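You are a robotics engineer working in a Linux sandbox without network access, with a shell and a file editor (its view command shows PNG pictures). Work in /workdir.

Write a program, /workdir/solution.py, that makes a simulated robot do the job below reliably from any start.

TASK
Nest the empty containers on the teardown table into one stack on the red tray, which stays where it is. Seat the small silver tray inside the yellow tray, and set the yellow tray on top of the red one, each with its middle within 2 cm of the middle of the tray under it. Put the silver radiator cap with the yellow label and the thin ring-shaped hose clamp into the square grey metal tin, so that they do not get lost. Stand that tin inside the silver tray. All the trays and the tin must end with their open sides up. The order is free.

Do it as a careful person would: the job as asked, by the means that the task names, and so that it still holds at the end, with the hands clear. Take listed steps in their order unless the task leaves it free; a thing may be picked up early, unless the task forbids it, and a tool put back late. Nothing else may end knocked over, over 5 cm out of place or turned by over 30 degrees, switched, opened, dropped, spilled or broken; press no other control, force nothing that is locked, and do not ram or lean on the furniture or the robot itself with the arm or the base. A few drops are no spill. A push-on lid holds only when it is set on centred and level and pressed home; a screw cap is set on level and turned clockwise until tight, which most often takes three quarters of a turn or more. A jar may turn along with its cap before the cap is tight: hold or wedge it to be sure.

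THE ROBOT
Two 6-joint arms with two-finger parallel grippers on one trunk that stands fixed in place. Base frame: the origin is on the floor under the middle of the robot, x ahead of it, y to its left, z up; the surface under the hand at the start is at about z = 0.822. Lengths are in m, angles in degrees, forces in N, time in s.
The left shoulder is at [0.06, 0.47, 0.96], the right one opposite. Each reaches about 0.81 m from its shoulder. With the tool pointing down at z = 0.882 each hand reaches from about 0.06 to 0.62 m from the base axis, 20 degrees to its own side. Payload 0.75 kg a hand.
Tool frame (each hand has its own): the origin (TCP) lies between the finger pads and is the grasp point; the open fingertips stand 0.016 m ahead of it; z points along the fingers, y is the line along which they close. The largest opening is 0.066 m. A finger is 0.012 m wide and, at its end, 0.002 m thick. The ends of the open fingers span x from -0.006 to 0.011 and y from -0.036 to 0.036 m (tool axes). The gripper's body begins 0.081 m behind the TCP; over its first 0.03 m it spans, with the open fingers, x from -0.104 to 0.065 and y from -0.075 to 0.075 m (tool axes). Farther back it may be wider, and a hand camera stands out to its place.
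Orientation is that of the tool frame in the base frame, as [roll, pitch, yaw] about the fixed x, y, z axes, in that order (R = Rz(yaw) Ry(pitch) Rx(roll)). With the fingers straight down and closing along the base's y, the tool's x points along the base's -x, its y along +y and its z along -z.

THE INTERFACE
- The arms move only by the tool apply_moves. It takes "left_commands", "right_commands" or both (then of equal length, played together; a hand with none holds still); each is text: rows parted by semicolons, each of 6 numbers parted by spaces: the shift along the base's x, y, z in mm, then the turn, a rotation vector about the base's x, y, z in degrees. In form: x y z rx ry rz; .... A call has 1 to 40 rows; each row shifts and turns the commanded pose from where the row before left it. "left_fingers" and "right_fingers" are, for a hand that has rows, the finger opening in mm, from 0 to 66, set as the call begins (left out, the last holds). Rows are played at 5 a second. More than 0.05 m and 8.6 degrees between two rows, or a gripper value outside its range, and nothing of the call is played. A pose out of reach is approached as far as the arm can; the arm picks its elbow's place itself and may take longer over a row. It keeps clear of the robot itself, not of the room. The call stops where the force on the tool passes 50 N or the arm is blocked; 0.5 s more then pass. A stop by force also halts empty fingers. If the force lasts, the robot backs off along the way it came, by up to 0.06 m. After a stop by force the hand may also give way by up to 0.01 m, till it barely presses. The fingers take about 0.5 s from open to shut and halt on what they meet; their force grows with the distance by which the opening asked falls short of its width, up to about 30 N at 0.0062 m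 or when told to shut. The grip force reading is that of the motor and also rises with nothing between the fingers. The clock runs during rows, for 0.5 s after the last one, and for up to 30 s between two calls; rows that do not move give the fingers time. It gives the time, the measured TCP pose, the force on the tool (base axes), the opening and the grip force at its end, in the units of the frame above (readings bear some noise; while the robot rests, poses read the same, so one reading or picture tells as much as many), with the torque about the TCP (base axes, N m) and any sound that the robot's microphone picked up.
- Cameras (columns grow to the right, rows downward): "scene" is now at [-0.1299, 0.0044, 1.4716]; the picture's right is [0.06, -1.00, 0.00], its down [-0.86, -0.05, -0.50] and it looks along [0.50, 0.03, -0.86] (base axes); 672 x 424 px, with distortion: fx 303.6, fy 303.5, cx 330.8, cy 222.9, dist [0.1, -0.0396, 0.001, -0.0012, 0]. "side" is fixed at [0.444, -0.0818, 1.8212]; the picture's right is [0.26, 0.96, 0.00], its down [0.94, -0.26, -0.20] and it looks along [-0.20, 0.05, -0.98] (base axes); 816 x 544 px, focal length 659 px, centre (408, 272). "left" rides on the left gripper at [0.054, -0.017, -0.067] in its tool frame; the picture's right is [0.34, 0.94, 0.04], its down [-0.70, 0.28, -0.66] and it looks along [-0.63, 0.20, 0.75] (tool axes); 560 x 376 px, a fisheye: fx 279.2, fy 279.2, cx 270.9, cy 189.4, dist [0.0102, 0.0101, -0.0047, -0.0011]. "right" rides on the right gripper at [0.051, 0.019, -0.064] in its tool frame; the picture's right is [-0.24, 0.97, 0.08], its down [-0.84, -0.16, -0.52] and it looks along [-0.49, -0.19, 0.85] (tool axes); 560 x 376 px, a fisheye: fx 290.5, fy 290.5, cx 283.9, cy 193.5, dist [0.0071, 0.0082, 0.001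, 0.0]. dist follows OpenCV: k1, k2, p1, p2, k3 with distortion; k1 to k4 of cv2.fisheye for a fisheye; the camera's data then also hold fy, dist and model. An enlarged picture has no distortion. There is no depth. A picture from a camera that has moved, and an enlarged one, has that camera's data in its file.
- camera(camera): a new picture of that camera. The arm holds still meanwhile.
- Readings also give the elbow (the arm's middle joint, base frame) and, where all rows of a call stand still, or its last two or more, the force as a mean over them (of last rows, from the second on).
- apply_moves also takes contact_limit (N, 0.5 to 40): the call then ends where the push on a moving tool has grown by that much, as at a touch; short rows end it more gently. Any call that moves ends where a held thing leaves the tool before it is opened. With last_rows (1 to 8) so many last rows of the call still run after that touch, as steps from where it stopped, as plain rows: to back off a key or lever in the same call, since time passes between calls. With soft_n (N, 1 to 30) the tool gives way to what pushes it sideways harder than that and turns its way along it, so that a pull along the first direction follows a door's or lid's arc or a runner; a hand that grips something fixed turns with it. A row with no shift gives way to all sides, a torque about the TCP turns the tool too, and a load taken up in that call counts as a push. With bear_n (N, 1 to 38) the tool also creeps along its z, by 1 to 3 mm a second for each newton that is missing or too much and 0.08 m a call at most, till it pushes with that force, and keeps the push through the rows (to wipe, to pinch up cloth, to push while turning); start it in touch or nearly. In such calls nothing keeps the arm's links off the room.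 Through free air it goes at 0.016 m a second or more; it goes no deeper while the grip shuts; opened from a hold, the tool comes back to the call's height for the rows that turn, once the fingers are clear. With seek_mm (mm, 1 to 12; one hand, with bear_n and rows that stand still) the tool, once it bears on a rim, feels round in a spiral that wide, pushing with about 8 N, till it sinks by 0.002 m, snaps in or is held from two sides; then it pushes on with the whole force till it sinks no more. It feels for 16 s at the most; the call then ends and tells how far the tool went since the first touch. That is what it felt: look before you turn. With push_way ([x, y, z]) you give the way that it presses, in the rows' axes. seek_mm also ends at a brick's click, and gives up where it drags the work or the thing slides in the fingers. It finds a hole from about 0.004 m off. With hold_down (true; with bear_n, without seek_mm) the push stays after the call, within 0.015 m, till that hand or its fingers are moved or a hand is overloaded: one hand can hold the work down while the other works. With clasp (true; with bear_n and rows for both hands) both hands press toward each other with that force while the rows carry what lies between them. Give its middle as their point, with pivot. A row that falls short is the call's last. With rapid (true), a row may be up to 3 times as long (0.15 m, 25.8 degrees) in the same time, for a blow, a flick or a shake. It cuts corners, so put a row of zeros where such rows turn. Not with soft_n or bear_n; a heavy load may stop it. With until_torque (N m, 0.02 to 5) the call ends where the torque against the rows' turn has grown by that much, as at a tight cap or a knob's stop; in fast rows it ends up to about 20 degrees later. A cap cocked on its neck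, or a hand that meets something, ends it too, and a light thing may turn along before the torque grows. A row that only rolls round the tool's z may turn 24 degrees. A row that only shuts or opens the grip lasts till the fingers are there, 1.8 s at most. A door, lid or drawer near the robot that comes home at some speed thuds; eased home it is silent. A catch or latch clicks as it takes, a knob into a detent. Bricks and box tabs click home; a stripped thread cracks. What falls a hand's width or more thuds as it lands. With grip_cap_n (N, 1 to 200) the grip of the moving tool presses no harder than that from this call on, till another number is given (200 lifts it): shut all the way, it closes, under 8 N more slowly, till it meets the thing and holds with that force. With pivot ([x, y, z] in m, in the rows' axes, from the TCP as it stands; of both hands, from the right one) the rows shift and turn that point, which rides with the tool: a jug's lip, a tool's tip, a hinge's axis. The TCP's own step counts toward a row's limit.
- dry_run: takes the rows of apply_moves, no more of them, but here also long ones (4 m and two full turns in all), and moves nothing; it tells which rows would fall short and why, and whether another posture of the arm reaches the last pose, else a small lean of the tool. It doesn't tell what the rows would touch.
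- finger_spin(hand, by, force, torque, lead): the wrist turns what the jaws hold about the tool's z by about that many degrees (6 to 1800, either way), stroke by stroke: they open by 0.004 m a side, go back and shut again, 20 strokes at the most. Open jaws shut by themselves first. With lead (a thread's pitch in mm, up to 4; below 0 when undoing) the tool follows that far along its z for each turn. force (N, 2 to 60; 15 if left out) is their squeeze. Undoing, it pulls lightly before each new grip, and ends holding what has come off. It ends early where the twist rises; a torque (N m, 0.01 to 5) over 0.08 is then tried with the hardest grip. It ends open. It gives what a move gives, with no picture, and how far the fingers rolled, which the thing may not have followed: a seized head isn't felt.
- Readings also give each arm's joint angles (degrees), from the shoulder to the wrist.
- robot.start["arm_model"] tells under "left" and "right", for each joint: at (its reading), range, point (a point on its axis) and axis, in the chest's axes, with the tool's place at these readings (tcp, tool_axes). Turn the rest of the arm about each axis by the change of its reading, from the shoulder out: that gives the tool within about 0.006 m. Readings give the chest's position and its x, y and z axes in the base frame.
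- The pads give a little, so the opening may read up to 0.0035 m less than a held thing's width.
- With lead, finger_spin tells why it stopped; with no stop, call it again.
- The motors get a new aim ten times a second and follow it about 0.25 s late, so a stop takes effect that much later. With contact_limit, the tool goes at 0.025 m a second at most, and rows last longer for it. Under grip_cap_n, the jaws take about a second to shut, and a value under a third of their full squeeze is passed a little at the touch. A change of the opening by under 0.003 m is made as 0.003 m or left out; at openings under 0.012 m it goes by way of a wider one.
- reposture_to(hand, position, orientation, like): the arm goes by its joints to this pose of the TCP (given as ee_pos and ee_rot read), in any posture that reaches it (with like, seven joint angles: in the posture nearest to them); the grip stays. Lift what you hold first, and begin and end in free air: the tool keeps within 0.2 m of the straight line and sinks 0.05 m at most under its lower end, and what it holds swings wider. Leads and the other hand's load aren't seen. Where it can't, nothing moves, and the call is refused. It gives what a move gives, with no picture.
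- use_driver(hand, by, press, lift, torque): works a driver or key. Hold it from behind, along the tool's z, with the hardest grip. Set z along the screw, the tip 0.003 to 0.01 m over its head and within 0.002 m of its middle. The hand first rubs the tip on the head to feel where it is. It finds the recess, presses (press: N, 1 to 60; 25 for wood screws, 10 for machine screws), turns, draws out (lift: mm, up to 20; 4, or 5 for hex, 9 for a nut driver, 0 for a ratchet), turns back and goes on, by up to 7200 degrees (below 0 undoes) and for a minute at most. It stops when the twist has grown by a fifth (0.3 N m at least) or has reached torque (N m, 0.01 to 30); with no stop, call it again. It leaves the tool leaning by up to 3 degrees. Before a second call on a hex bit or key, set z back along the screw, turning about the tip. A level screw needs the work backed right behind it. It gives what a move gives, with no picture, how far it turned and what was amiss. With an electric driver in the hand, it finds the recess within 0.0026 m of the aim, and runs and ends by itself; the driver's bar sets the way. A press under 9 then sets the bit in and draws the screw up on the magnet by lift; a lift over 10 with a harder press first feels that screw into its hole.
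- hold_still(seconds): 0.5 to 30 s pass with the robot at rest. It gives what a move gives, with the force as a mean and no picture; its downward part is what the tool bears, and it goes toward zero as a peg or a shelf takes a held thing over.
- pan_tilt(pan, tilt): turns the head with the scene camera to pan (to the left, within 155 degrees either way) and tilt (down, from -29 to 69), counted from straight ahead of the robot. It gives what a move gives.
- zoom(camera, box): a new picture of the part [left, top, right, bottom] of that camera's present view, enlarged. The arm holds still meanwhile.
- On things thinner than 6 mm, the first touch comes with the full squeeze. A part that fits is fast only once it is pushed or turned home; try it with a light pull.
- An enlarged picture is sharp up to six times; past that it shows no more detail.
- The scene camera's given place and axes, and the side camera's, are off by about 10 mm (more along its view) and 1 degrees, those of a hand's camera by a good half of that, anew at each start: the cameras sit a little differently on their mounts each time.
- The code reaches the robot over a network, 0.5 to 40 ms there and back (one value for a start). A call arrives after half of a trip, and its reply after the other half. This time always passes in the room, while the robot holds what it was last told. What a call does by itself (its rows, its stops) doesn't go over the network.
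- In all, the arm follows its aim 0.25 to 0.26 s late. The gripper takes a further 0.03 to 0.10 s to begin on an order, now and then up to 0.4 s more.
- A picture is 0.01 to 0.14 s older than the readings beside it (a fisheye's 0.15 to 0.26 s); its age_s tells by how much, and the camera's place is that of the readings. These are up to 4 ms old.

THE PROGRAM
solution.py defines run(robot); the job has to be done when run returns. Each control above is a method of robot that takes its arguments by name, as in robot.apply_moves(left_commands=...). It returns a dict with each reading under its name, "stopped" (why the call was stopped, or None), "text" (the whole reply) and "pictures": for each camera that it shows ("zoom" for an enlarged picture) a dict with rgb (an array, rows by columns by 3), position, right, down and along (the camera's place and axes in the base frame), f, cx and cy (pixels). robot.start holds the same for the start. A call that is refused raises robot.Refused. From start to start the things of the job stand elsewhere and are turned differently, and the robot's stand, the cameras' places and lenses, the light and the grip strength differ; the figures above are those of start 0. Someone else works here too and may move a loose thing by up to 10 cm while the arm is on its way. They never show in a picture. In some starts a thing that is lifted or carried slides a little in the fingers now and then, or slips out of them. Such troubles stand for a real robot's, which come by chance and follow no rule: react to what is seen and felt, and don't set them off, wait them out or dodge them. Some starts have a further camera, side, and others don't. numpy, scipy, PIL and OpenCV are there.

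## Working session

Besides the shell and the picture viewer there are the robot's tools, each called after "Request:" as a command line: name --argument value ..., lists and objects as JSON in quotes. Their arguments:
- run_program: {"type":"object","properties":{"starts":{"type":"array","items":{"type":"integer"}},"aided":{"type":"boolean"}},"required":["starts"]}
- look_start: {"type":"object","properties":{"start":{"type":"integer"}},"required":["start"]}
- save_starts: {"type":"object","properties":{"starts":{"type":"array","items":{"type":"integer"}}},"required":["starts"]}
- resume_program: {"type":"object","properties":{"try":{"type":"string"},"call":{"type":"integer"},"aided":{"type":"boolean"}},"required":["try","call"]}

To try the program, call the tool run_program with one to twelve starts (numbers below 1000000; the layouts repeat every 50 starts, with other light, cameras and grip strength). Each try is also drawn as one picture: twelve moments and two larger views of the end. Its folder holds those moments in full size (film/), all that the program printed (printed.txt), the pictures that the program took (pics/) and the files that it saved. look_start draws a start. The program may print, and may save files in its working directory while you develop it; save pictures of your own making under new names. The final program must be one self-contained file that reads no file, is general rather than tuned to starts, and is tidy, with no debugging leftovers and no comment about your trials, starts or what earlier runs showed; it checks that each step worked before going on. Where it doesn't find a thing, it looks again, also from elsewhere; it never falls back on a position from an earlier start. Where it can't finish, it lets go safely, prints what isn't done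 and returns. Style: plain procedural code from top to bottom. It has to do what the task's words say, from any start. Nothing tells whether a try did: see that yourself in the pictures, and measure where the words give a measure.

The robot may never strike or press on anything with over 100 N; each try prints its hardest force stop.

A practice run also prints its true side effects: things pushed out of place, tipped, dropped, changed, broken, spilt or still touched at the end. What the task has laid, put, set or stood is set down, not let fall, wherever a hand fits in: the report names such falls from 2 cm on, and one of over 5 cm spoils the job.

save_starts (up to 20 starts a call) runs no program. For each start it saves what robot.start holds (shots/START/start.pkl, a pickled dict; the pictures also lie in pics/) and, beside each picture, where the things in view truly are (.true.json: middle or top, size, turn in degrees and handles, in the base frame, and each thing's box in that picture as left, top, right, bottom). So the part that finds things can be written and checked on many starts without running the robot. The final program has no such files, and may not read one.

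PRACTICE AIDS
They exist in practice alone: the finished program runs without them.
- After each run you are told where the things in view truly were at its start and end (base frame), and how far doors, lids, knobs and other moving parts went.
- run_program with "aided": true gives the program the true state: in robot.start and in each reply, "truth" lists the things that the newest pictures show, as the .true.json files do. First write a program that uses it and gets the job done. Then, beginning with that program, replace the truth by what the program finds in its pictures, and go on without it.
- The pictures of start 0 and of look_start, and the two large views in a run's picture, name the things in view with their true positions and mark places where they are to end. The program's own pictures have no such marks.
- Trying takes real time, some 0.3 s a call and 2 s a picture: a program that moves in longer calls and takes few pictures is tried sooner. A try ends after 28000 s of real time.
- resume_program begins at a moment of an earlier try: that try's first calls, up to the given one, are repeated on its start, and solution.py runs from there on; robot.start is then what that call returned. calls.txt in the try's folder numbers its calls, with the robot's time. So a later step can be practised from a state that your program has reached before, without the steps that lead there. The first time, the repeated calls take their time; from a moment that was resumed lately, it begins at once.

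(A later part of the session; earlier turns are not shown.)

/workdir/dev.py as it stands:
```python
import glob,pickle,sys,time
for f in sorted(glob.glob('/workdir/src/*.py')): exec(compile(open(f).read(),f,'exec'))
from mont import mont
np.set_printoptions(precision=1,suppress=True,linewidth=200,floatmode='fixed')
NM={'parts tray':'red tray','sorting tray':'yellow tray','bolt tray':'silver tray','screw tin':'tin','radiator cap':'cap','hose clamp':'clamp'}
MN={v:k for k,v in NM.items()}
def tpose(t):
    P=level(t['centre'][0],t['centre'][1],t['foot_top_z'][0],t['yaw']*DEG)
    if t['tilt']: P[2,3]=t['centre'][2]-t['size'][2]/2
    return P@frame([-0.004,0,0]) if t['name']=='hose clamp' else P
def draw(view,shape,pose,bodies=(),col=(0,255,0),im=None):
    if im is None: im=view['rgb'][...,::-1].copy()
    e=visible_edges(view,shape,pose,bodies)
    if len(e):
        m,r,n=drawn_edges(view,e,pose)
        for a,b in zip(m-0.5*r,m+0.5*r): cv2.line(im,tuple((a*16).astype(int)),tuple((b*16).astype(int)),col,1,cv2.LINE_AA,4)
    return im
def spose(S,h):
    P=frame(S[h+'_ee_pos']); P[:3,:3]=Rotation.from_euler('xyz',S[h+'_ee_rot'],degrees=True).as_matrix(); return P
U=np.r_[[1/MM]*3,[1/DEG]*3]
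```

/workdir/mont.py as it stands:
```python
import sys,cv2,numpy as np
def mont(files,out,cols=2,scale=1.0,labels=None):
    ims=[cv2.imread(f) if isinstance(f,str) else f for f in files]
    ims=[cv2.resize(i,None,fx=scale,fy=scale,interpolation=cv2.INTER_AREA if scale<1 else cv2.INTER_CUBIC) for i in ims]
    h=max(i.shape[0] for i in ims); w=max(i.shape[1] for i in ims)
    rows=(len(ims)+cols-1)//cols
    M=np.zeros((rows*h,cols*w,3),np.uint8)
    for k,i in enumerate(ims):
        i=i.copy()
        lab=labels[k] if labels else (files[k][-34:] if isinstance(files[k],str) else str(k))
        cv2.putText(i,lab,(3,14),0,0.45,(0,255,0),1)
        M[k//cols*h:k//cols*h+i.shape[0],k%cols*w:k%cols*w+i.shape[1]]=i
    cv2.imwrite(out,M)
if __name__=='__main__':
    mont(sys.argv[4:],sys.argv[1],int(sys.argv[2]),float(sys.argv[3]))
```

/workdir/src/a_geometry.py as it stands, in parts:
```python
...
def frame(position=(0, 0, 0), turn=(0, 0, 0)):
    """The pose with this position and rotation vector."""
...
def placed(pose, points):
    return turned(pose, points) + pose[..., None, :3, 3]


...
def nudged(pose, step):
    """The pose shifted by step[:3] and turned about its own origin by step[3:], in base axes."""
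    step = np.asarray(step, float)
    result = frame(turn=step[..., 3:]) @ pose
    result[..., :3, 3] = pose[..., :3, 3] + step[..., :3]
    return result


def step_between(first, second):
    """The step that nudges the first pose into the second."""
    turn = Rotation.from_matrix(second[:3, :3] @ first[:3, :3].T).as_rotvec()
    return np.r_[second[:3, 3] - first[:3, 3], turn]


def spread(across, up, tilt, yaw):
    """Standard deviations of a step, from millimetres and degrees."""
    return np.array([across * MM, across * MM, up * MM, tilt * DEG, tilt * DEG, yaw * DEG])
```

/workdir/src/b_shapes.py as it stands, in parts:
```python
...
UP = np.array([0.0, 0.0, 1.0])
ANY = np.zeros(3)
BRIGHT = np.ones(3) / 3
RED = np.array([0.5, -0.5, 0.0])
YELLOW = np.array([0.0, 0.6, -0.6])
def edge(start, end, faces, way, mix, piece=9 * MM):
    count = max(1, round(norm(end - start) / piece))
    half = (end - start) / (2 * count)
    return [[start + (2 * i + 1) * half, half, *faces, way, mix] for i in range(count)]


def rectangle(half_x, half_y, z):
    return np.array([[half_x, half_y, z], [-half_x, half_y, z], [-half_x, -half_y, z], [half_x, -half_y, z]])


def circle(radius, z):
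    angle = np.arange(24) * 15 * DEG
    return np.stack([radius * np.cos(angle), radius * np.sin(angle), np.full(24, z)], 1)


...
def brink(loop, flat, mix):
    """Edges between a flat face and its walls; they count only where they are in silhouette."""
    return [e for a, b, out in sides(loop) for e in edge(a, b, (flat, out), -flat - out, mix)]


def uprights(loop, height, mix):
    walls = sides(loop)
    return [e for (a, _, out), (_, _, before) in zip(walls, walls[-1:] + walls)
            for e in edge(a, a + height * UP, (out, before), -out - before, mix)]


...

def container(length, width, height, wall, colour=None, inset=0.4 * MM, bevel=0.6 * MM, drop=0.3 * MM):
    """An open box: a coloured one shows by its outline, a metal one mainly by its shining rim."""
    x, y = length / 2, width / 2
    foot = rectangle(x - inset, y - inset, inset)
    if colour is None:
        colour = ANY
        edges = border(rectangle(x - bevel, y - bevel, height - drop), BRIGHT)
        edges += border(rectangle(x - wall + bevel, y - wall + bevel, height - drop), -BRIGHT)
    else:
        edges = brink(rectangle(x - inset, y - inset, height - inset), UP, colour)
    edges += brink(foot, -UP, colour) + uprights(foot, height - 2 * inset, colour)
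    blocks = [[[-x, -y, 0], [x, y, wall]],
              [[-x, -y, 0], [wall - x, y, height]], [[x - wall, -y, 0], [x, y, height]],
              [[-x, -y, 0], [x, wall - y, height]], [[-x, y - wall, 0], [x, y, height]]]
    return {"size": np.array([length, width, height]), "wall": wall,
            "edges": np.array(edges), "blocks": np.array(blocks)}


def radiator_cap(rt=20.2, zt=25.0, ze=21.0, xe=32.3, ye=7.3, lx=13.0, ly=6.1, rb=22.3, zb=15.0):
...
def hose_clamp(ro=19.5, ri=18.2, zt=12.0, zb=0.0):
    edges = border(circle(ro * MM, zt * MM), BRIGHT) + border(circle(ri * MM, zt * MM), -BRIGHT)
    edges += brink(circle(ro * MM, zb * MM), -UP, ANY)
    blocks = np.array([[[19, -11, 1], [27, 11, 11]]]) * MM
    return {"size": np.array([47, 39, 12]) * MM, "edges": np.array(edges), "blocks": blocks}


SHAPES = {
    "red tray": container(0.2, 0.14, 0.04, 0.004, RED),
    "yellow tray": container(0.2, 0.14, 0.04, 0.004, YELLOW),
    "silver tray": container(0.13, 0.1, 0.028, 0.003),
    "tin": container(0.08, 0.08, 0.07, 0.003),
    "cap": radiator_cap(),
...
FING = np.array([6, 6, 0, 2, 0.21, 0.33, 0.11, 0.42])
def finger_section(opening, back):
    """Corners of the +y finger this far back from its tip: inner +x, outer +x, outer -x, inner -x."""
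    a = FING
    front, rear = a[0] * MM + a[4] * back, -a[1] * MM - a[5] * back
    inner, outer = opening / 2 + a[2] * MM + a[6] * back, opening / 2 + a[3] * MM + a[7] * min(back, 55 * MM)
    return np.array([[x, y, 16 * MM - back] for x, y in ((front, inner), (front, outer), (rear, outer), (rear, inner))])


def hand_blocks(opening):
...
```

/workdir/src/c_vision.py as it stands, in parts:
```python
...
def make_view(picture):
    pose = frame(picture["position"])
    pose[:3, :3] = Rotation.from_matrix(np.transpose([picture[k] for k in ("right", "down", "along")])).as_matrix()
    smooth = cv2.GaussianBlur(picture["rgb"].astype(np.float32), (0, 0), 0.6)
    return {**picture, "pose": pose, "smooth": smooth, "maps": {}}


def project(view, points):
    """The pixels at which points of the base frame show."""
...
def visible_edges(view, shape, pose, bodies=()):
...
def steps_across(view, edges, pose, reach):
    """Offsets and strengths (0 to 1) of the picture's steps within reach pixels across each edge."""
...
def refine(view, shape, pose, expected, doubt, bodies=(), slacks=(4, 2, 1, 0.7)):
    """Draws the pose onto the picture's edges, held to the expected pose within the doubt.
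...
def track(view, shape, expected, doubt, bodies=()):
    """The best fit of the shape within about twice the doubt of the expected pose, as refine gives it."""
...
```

```bash
cd /workdir && cat > t3.py <<'E'
from dev import *
F=pickle.load(open('fits_scene.pkl','rb'))
def ev(n,sh,tag):
    R=[]
    for m,v,P in F:
        if m!=n: continue
        Q,s,H=refine(v,sh,P,P,spread(2,2,0.5,1),slacks=(2,1)); Q,s,H=refine(v,sh,Q,P,spread(50,50,3,3),slacks=(2,1,.7,.7))
        ray=P[:3,3]-v['pose'][:3,3]; ray/=norm(ray); e=step_between(P,Q); R.append(np.r_[e[:3]@ray/MM,e[3:]/DEG,s*100])
    print(n.ljust(12),str(tag).ljust(22),np.mean(R,0),np.std(R,0))
for n,c in(('red tray',RED),('yellow tray',YELLOW)):
    for i in (0.1,0.25,0.4): ev(n,container(.2,.14,.04,.004,c,inset=i*MM),i)
for n,d in(('silver tray',(.13,.1,.028)),('tin',(.08,.08,.07))):
    for w,b,dr,i in((4,0.7,0.3,.3),(4,0.9,0.3,.3),(4,1.1,0.3,.3),(4,0.9,0,.3),(4,0.9,0,.1),(3.5,0.7,0.,.2)): ev(n,container(*d,w*MM,bevel=b*MM,drop=dr*MM,inset=i*MM),(w,b,dr,i))
E
python3 t3.py
```

```text
red tray     0.1                    [ 1.0  0.2  1.0  0.2 87.7] [0.8 0.4 0.2 0.2 1.3]
red tray     0.25                   [-0.7  0.1  0.9  0.2 87.9] [0.8 0.3 0.2 0.2 1.2]
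red tray     0.4                    [-2.4  0.1  0.8  0.2 87.9] [0.8 0.3 0.2 0.2 1.1]
yellow tray  0.1                    [ 2.1  0.2  1.0  0.4 84.1] [2.0 0.1 0.3 0.1 6.6]
yellow tray  0.25                   [ 0.3  0.2  0.8  0.4 84.5] [1.7 0.1 0.3 0.1 6.5]
yellow tray  0.4                    [-1.5  0.2  0.7  0.3 84.6] [1.5 0.1 0.3 0.1 6.6]
silver tray  (4, 0.7, 0.3, 0.3)     [-0.0  0.4  0.1 -0.1 70.7] [1.7 0.4 0.3 0.4 2.2]
silver tray  (4, 0.9, 0.3, 0.3)     [-0.3  0.4  0.1 -0.1 74.5] [1.9 0.3 0.3 0.3 2.4]
silver tray  (4, 1.1, 0.3, 0.3)     [-0.4  0.5  0.1 -0.1 65.7] [2.3 0.4 0.3 0.3 3.1]
silver tray  (4, 0.9, 0, 0.3)       [ 0.2  0.5  0.1 -0.1 74.1] [2.1 0.3 0.3 0.3 2.7]
silver tray  (4, 0.9, 0, 0.1)       [ 0.8  0.5  0.1 -0.0 73.0] [2.2 0.2 0.3 0.3 3.3]
silver tray  (3.5, 0.7, 0.0, 0.2)   [ 3.4  0.6  0.2 -0.0 72.7] [2.3 0.4 0.3 0.3 2.2]
tin          (4, 0.7, 0.3, 0.3)     [ 5.5 -0.2 -0.3  0.1 67.3] [4.3 0.3 0.4 0.3 4.6]
tin          (4, 0.9, 0.3, 0.3)     [ 4.9 -0.2 -0.3  0.2 67.0] [4.4 0.3 0.5 0.4 4.4]
tin          (4, 1.1, 0.3, 0.3)     [ 4.5 -0.2 -0.4  0.3 61.9] [4.5 0.3 0.7 0.4 5.1]
tin          (4, 0.9, 0, 0.3)       [ 5.5 -0.2 -0.4  0.2 66.0] [4.5 0.3 0.5 0.4 4.6]
tin          (4, 0.9, 0, 0.1)       [ 8.4 -0.4 -0.6  0.3 66.5] [5.0 0.3 0.5 0.4 4.4]
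tin          (3.5, 0.7, 0.0, 0.2)   [ 9.2 -0.1 -0.3  0.2 64.2] [4.1 0.3 0.6 0.4 4.8]
```

```bash
cd /workdir && python3 - <<'E'
s=open('src/b_shapes.py').read()
s=s.replace('inset=0.4 * MM, bevel=0.6 * MM, drop=0.3 * MM','inset=0.25 * MM, bevel=0.85 * MM, drop=0.25 * MM').replace('0.028, 0.003','0.028, 0.004').replace('0.07, 0.003','0.07, 0.004')
s+='''
def finger_shape(opening):
    """The outline of both fingers' ends, in the tool frame."""
    tip, root = finger_section(opening, 0), finger_section(opening, 0.04)
    faces = [np.cross(root[k] - tip[k], root[(k + 1) % 4] - root[k]) for k in range(4)]
    faces = [face / norm(face) for face in faces]
    edges = []
    for k in range(4):
        edges += edge(tip[k], root[k], (faces[k - 1], faces[k]), -faces[k - 1] - faces[k], -BRIGHT, norm(tip[k] - root[k]) / 10)
        edges += edge(tip[k], tip[(k + 1) % 4], (UP, faces[k]), -UP - faces[k], -BRIGHT, norm(tip[0] - tip[3]) / 5)
    return {"edges": np.r_[edges, np.array(edges) * [[1, -1, 1]] ** (np.arange(6) < 5)[:, None]], "blocks": np.zeros((0, 2, 3))}

'''
open('src/b_shapes.py','w').write(s)
E
cat >> dev.py <<'E'
def calib(make,x,data,prior,slack=1.5,h=1e-4):
    """data: list of [view,pose,expected,doubt,bodies,arg]; one Gauss-Newton step on shared params"""
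    A=np.diag(1/np.array(prior)**2); g=np.zeros(len(x)); ms=[]
    for d in data:
        v,P,E,doubt,bodies,arg=d; sh=make(x,arg)
        P,m,_=refine(v,sh,P,E,doubt,bodies,slacks=(2*slack,slack)); d[1]=P; ms.append(m)
        e=visible_edges(v,sh,P,bodies)
        if len(e)<8 or m<0.3: continue
        idx=[np.argmin(abs(sh['edges']-k).sum((1,2))) for k in e]
        mid,nr,off,st=steps_across(v,e,P,3*slack+1); pull=st*np.exp(-.5*(off/slack)**2); miss=np.take_along_axis(off,pull.argmax(1)[:,None],1)[:,0]; w=pull.max(1)
        Jp=(((project(v,placed(nudged(P,1e-5*np.eye(6)),e[:,0]))-mid)*nr).sum(-1)/1e-5).T
        Js=np.array([((project(v,placed(P,make(x+h*k,arg)['edges'][idx,0]))-mid)*nr).sum(-1)/h for k in np.eye(len(x))]).T
        Hpp=Jp.T@(w[:,None]*Jp)+np.diag(doubt**-2.); Hps=Jp.T@(w[:,None]*Js); gp=Jp.T@(w*miss)-step_between(E,P)/doubt**2
        A+=Js.T@(w[:,None]*Js)-Hps.T@inv(Hpp)@Hps; g+=Js.T@(w*miss)-Hps.T@inv(Hpp)@gp
    return x+np.linalg.solve(A,g),np.array(ms)
E
cat > t4.py <<'E'
from dev import *
import dev
data=[]
for s in range(30):
    st=pickle.load(open(f'shots/{s}/start.pkl','rb'))
    for h in('left','right'):
        v=make_view(st['pictures'][h]); v['pose']=inv(spose(st,h))@v['pose']; d=spread(5,5,0.6,0.6)
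        Q,m,H=track(v,finger_shape(0.066),np.eye(4),d); v['maps']={}
        data.append([v,Q,np.eye(4),d/4,(),0.066])
C=np.array([d[0]['pose'][:3,3] for d in data])*1000; print(C.min(0),C.max(0))
def make(x,op): dev.FING[:]=x; return finger_shape(op)
x=FING.copy()
for sl in (4,4,3,3,2,2,1.5,1.5,1,1):
    x,ms=calib(make,x,data,[1,1,1,1,.05,.05,.05,.05],sl); print(x.round(3).tolist(),np.percentile(ms,[0,10,50])*100)
make(x,0.066)
E=np.array([step_between(np.eye(4),d[1])*U for d in data]); print(E.mean(0),E.std(0),abs(E).max(0))
o=np.argsort(ms); mont([draw(data[i][0],finger_shape(0.066),data[i][1]) for i in list(o[:4])+list(o[30:32])],'v/a.png',3,1)
E
time python3 t4.py
```

```text
[ 43.7 -20.1 -68.4] [ 57.1  21.0 -61.8]
[9.123, 1.168, 0.293, 1.915, 0.198, 0.353, 0.095, 0.439] [78.3 87.1 88.9]
[9.409, 0.599, 0.155, 1.704, 0.197, 0.356, 0.095, 0.441] [78.2 89.6 91.0]
[9.439, 0.564, 0.148, 1.69, 0.197, 0.355, 0.095, 0.441] [77.8 89.4 90.8]
[9.441, 0.56, 0.147, 1.69, 0.197, 0.355, 0.095, 0.441] [77.9 89.5 90.9]
[9.434, 0.567, 0.151, 1.706, 0.197, 0.355, 0.095, 0.441] [75.2 88.0 90.0]
[9.433, 0.568, 0.151, 1.706, 0.196, 0.354, 0.095, 0.441] [75.2 88.0 90.0]
[9.43, 0.574, 0.156, 1.711, 0.197, 0.354, 0.094, 0.441] [72.0 86.5 89.2]
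[9.43, 0.575, 0.156, 1.711, 0.197, 0.354, 0.094, 0.441] [72.0 86.4 89.2]
[9.419, 0.603, 0.186, 1.729, 0.197, 0.351, 0.093, 0.44] [50.2 80.4 86.8]
[9.417, 0.606, 0.188, 1.73, 0.197, 0.351, 0.093, 0.44] [49.2 80.3 86.8]
[-0.0  0.4 -0.8  0.0  0.0 -0.0] [5.1 3.8 6.1 0.1 0.1 0.2] [13.1 11.8 13.6  0.4  0.2  0.4]
real	0m19.347s
user	0m18.631s
sys	0m0.888s
```

View /workdir/v/a.png

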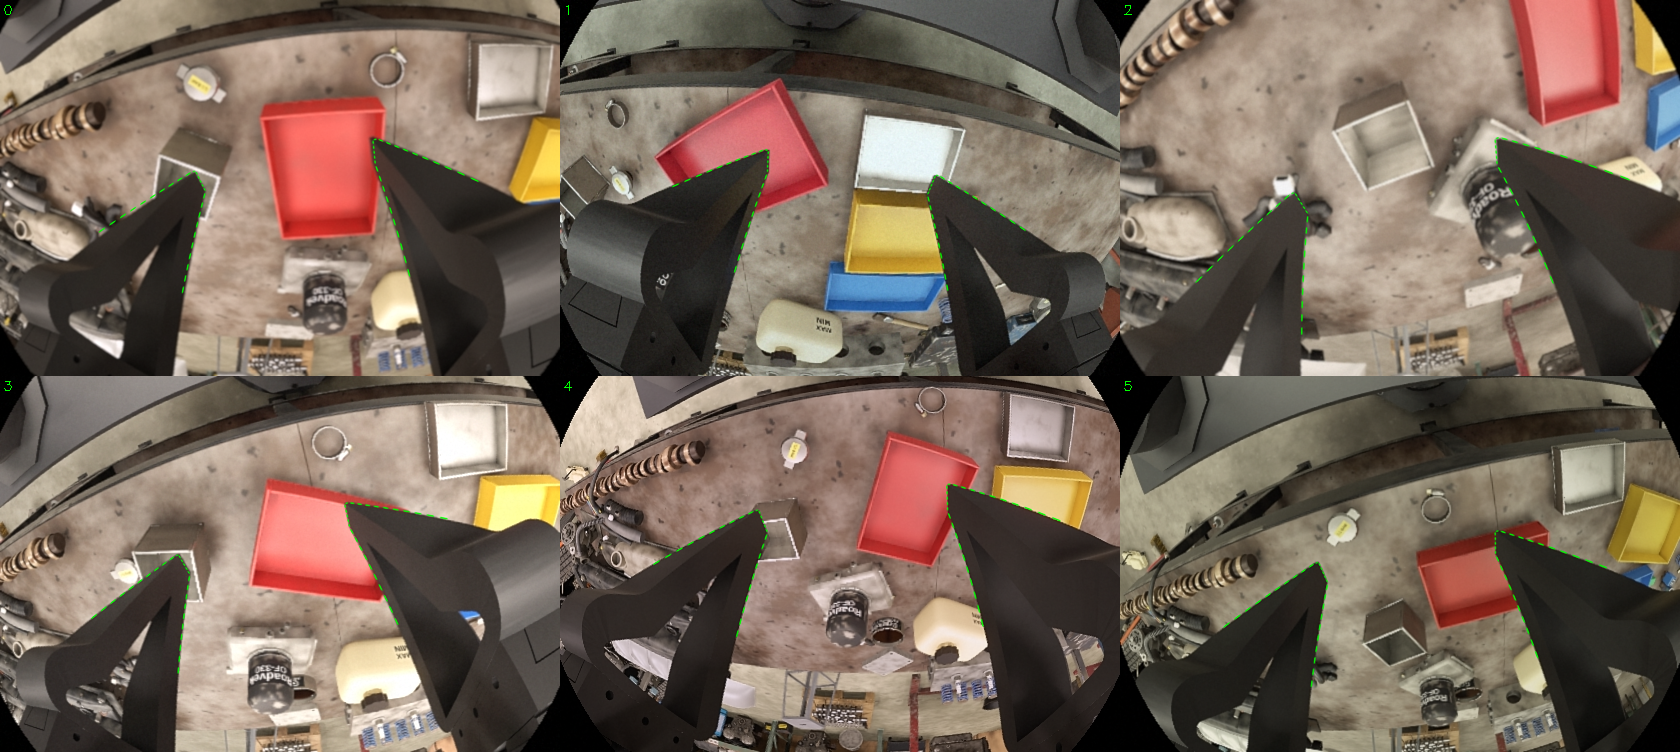

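```bash
cd /workdir && sed -i 's/^FING = .*/FING = np.array([9.4, 0.6, 0.15, 1.7, 0.197, 0.354, 0.095, 0.441])/' src/b_shapes.py && sed -i 's|np.eye(4),d/4,|np.eye(4),d*2,|; s/for sl in (4,4,3,3,2,2,1.5,1.5,1,1)/for sl in (3,2,1,1)/' t4.py && python3 t4.py && cat > t5.py <<'E'
from dev import *
OUT=[]
for f in sorted(glob.glob('runs/005*/log.pkl')):
    D=pickle.load(open(f,'rb')); st=D['start']; mount={}; given={}
    for h in('left','right'):
        v=make_view(st['pictures'][h]); v['pose']=given[h]=inv(spose(st,h))@v['pose']
        Q,m,H=track(v,finger_shape(0.066),np.eye(4),spread(6,6,1,1)); mount[h]=inv(Q)@v['pose']
    for l in D['LOG']:
        if l['tag'].startswith(('high','low')):
            h=l['cam']; n=NM[l['tag'].split(' ',1)[1]]; v=make_view(l['pic']); tool=spose(l['S'],h); v['pose']=tool@mount[h]
            P=tpose(l['T'][MN[n]]); B=[(tool,hand_blocks(l['S'][h+'_opening']),0)]
            Q,m,H=track(v,SHAPES[n],P,spread(8,6,2,3),B); v['maps']={}
            true=P@inv(Q)@tool
            OUT.append(dict(n=n,v=v,P=P,Q=Q,m=m,B=B,tag=f[9:16]+l['tag'],tool=tool,h=h))
            if f[9:16] in('start1/','start11','start2/','start5/'): print(f[9:16],l['tag'].ljust(18),'obj',step_between(P,Q)*U,'%.2f'%m,'tool',step_between(tool,true)[:3]*1000 if SHAPES[n].get('wall') else '')
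pickle.dump(OUT,open('fits_hand.pkl','wb'))
O=sorted(OUT,key=lambda o:o['m'])[:12]
mont([draw(o['v'],SHAPES[o['n']],o['Q'],o['B']) for o in O],'v/a.png',4,0.85,[o['tag']+' %.2f'%o['m'] for o in O])
E
python3 t5.py
```

```text
[ 43.7 -20.1 -68.4] [ 57.1  21.0 -61.8]
[9.4, 0.584, 0.126, 1.72, 0.204, 0.353, 0.094, 0.422] [78.2 89.6 91.2]
[9.408, 0.578, 0.125, 1.717, 0.204, 0.351, 0.093, 0.421] [75.7 89.3 91.3]
[9.417, 0.576, 0.126, 1.72, 0.203, 0.351, 0.093, 0.423] [69.8 88.7 90.7]
[9.421, 0.572, 0.126, 1.719, 0.203, 0.351, 0.093, 0.423] [70.0 88.7 90.7]
[ 0.0  0.4 -0.8  0.1  0.0  0.0] [5.2 3.9 6.4 0.4 0.4 0.3] [13.3 11.6 15.3  1.0  0.9  1.1]
start1/ high sorting tray  obj [ 0.5  8.6 -2.3  3.0  0.4  0.1] 0.86 tool [-1.4 -1.8  2.4]
start1/ low sorting tray   obj [-0.2  8.2 -1.6  2.2  0.7 -0.4] 0.83 tool [-0.5 -6.0  1.0]
start1/ high bolt tray     obj [ 8.4  4.1  4.4  1.1 -0.8  0.1] 0.83 tool [-6.8 -1.8 -2.9]
start1/ low bolt tray      obj [ 7.6  1.7  3.8  0.8 -1.8 -0.3] 0.82 tool [-5.6 -1.1 -2.5]
start1/ high screw tin     obj [ 4.6 -9.6  1.6 -4.3 -0.8  3.1] 0.69 tool [-1.6  2.4  0.7]
start1/ low screw tin      obj [ 3.6 -6.8  1.5 -4.3 -0.8  3.6] 0.70 tool [-1.3  2.1  0.2]
start1/ high radiator cap  obj [  7.4 -11.1  -3.8  -2.5  -0.5   3.7] 0.74 tool 
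start1/ low radiator cap   obj [ 3.9 -5.4 -2.4 -2.5 -1.0  4.4] 0.69 tool 
start1/ high hose clamp    obj [ 8.7 -7.9  4.0 -1.1 -1.4  0.0] 0.73 tool 
start1/ low hose clamp     obj [ 4.3 -3.1  1.4 -2.1 -2.3 -0.0] 0.85 tool 
start11 high sorting tray  obj [ 6.1 -0.1  6.2  2.2 -0.9 -2.0] 0.82 tool [-0.8  4.1 -2.1]
start11 low sorting tray   obj [ 4.0 -3.0  5.7  1.9 -0.8 -2.5] 0.84 tool [ 1.0  4.3 -2.4]
start11 high bolt tray     obj [ 1.2  4.2 -2.5  2.1 -1.9 -2.7] 0.84 tool [-0.1  0.4  0.3]
start11 low bolt tray      obj [-1.2  1.4 -2.9  1.7 -2.2 -3.3] 0.81 tool [-0.1  0.4  1.0]
start11 high screw tin     obj [-2.3 -0.0  0.5  1.0  1.3 -3.6] 0.76 tool [ 1.7  1.6 -0.1]
start11 low screw tin      obj [-1.4 -0.2  0.8  1.1  1.2 -3.7] 0.73 tool [ 1.6  1.5 -0.4]
start11 high radiator cap  obj [-3.2  2.6 -1.6  0.7  0.8 -2.8] 0.70 tool 
start11 low radiator cap   obj [-1.4  0.4 -1.5  0.3  0.8 -3.1] 0.61 tool 
start11 high hose clamp    obj [-4.5 -5.4  2.7  0.1  0.5 -0.0] 0.74 tool 
start11 low hose clamp     obj [-2.3 -4.8  2.0 -0.6  0.6  0.0] 0.87 tool 
start2/ high sorting tray  obj [ 0.6 -5.7 10.6 -5.1  2.0  3.8] 0.84 tool [ -2.8  -0.5 -10.5]
start2/ low sorting tray   obj [ 4.9 -2.0 10.3 -4.3  1.7  4.7] 0.83 tool [ -4.3   3.6 -10.4]
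start2/ high bolt tray     obj [ -5.0 -15.2   9.0  -4.3   2.6   3.2] 0.82 tool [ 3.7  5.5 -2.8]
start2/ low bolt tray      obj [-0.5 -8.3  7.2 -4.6  1.4  4.2] 0.82 tool [ 4.2  2.9 -1.5]
start2/ high screw tin     obj [ 0.0  1.5 -1.3  1.7  0.1  4.0] 0.82 tool [ 0.2 -0.5  1.2]
start2/ low screw tin      obj [-0.2  0.6 -1.0  1.5 -0.0  3.7] 0.78 tool [ 0.5 -0.5  0.9]
start2/ high radiator cap  obj [-1.6  4.8 -1.8 -0.3 -0.7  2.7] 0.70 tool 
start2/ low radiator cap   obj [-1.7  2.7 -1.9  1.5 -0.3  2.3] 0.73 tool 
start2/ high hose clamp    obj [-2.9  5.1  1.9  1.4 -0.3  0.0] 0.65 tool 
start2/ low hose clamp     obj [-2.7  1.2  1.1  1.0 -0.0  0.0] 0.81 tool 
start5/ high sorting tray  obj [-2.9 10.9  5.2  2.8  2.2 -0.8] 0.84 tool [-1.4 -4.0 -1.2]
start5/ low sorting tray   obj [ 0.0  8.7  5.0  2.7  2.2 -1.1] 0.82 tool [-2.0 -4.3 -1.3]
start5/ high bolt tray     obj [ 9.5 16.7  4.4  4.4 -0.7 -0.5] 0.76 tool [-7.3 -7.4  1.4]
start5/ low bolt tray      obj [11.5 12.9  4.1  5.1 -1.3 -0.2] 0.55 tool [-9.8 -7.8  3.1]
start5/ high screw tin     obj [ 1.7 -0.2  0.5 -0.5 -1.5  0.2] 0.68 tool [ 1.4 -0.7  0.4]
start5/ low screw tin      obj [ 1.1  0.1  0.9 -0.8 -1.1  0.2] 0.64 tool [ 0.8 -1.4 -0.2]
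start5/ high radiator cap  obj [ 0.7 -1.3 -2.1 -0.0  0.1  0.0] 0.78 tool 
start5/ low radiator cap   obj [ 0.5  0.1 -2.0 -0.7 -0.4  0.2] 0.69 tool 
start5/ high hose clamp    obj [ 3.4 -1.1  1.5 -0.2 -0.1  0.0] 0.73 tool 
start5/ low hose clamp     obj [ 2.5 -0.1  0.8 -0.5 -0.6  0.0] 0.87 tool 
```

View /workdir/v/a.png

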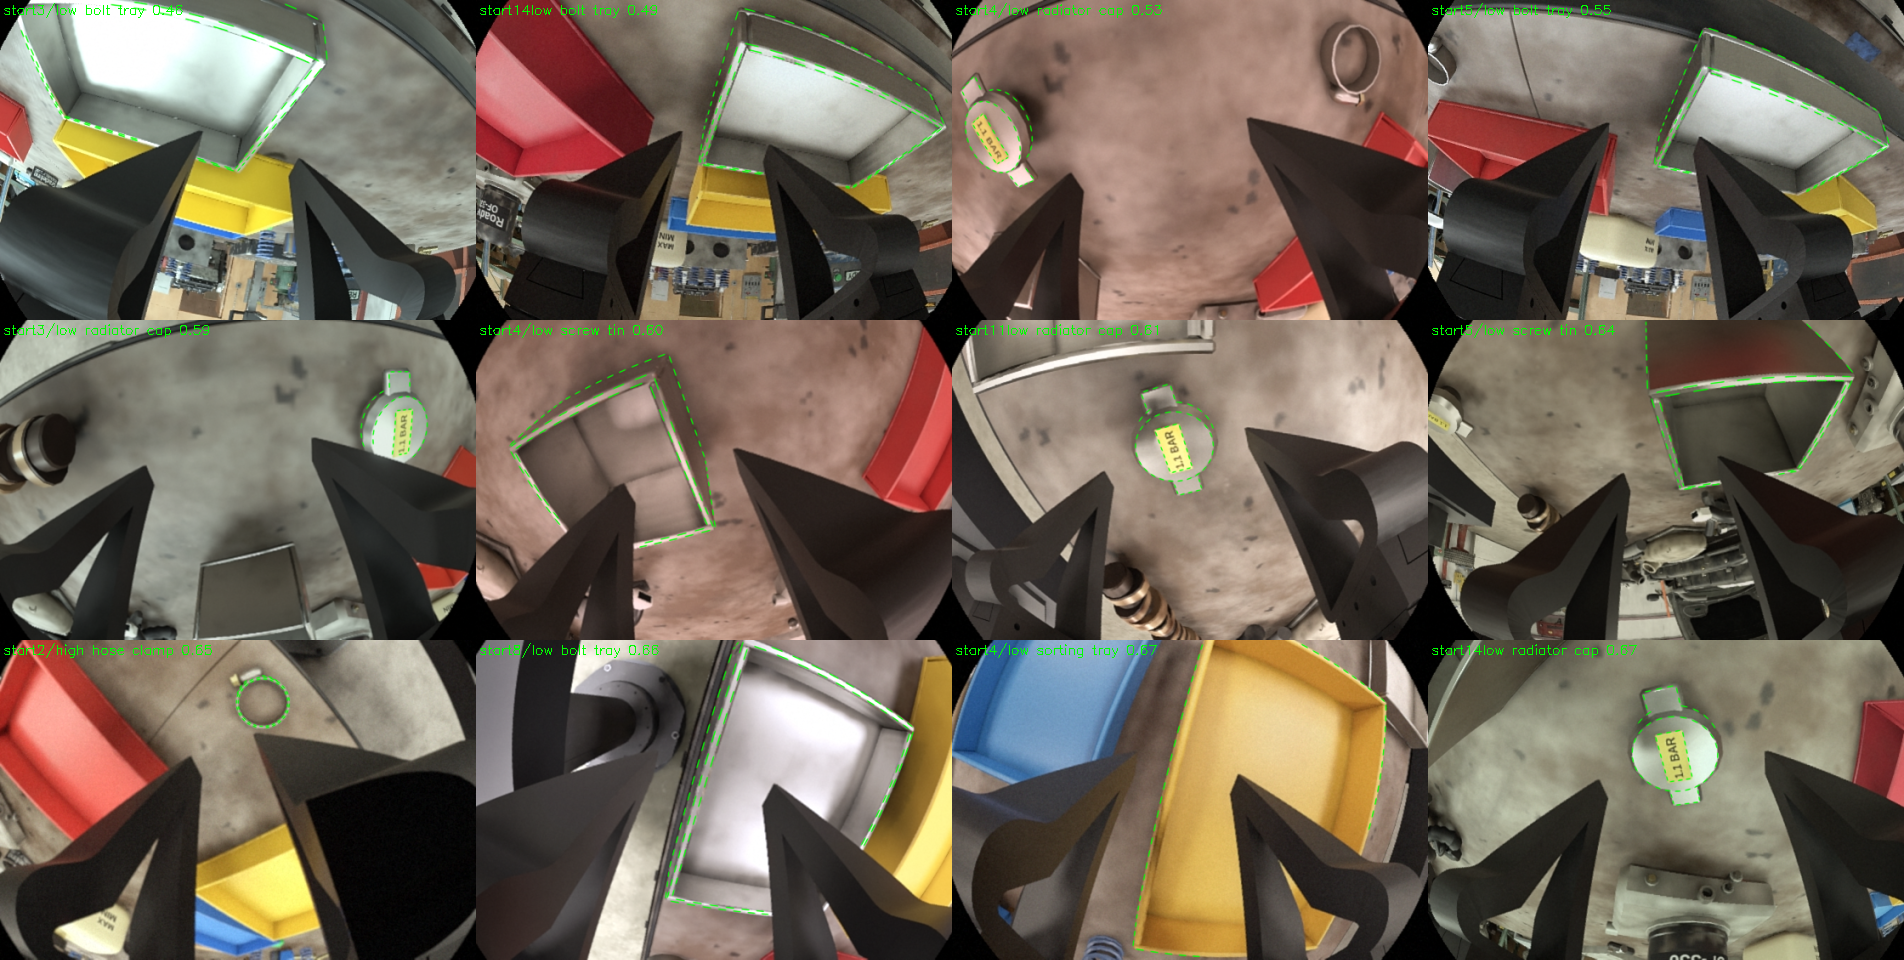

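```bash
cd /workdir && sed -i 's/^FING = .*/FING = np.array([9.4, 0.6, 0.13, 1.72, 0.203, 0.351, 0.093, 0.423])/' src/b_shapes.py && cat > t6.py <<'E'
from dev import *
FS=pickle.load(open('fits_scene.pkl','rb')); FH=pickle.load(open('fits_hand.pkl','rb'))
def data(n,hand=True):
    d=[[v,P,P,spread(1,.1,.02,1 if n!='clamp' else .3),(),None] for m,v,P in FS if m==n]
    if hand: d+=[[o['v'],o['Q'],o['Q'],spread(5,5,3,3),o['B'],None] for o in FH if o['n']==n]
    return d
def run(n,make,x,d,pr=1):
    x=np.array(x,float)
    for sl in(2,1.5,1.5,1,1,1,1): x,ms=calib(make,x,d,[pr]*len(x),sl,h=1e-3)
    print(n,x.round(2).tolist(),np.percentile(ms,[0,10,50])*100); return x
D=pickle.load(open('runs/006_start13/log.pkl','rb'))['LOG'][1:3]+pickle.load(open('runs/006_start7/log.pkl','rb'))['LOG'][1:3]
d=data('cap'); side=[]
for l in D[::2]:
    v=make_view(l['pic']); P=tpose(l['T']['radiator cap']); Q,m,_=track(v,SHAPES['cap'],P,spread(8,8,2,3)); side.append([v,Q,Q,spread(5,5,3,3),(),None])
x=run('cap',lambda x,a:radiator_cap(*x),[20.2,25,21,32.3,7.3,13.2,6.1,22.3,15],d+side)
ims=[]
for v,Q,*_ in side+d[:1]+d[9:10]:
    u=project(v,Q[:3,3]+[0,0,.015]); v2={**v,'rgb':cv2.resize(v['rgb'],None,fx=3,fy=3,interpolation=cv2.INTER_CUBIC),'f':v['f']*3,'fy':v.get('fy',v['f'])*3,'cx':v['cx']*3+1,'cy':v['cy']*3+1}
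    im=draw(v2,radiator_cap(*x),Q); draw(v2,{'edges':np.array(brink(circle(.014,0),-UP,ANY)),'blocks':np.zeros((0,2,3))},Q,col=(0,0,255),im=im)
    ims.append(cv2.getRectSubPix(im,(480,400),tuple(u*3)))
mont(ims,'v/a.png',4)
run('clamp',lambda x,a:hose_clamp(x[0],x[1],12,x[2]),[19.7,18.4,0],data('clamp'))
def tray(x,c):
    X,Y,H=.1,.07,.04; x=x*MM
    e=brink(rectangle(X-x[0],Y-x[0],H-x[1]),UP,c)+brink(rectangle(X-x[2],Y-x[2],x[3]),-UP,c)+uprights(rectangle(X-x[4],Y-x[4],.001),H-.002,c)
    return {**SHAPES['red tray'],'edges':np.array(e)}
run('red',lambda x,a:tray(x,RED),[.25]*5,data('red tray'),.3)
run('yellow',lambda x,a:tray(x,YELLOW),[.25]*5,data('yellow tray'),.3)
for n,dim in(('silver tray',(.13,.1,.028)),('tin',(.08,.08,.07))):
    run(n,lambda x,a:container(*dim,x[0]*MM,None,*(x[1:]*MM)),[4,.25,.85,.25],data(n),.3)
E
python3 t6.py
```

```text
cap [19.91, 24.07, 21.25, 31.43, 7.42, 12.97, 5.98, 21.33, 12.6] [66.3 76.9 81.9]
clamp [19.86, 18.44, 0.12] [79.6 79.9 86.5]Traceback (most recent call last):
  File "/workdir/t6.py", line 27, in <module>
    run('red',lambda x,a:tray(x,RED),[.25]*5,data('red tray'),.3)
    ~~~^^^^^^^^^^^^^^^^^^^^^^^^^^^^^^^^^^^^^^^^^^^^^^^^^^^^^^^^^^
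  File "/workdir/t6.py", line 9, in run
    for sl in(2,1.5,1.5,1,1,1,1): x,ms=calib(make,x,d,[pr]*len(x),sl,h=1e-3)
                                       ~~~~~^^^^^^^^^^^^^^^^^^^^^^^^^^^^^^^^
  File "/workdir/dev.py", line 32, in calib
    Js=np.array([((project(v,placed(P,make(x+h*k,arg)['edges'][idx,0]))-mid)*nr).sum(-1)/h for k in np.eye(len(x))]).T
                                      ~~~~~~~~~~~~~~~~~~~~~~~~^^^^^^^
IndexError: index 166 is out of bounds for axis 0 with size 166
```

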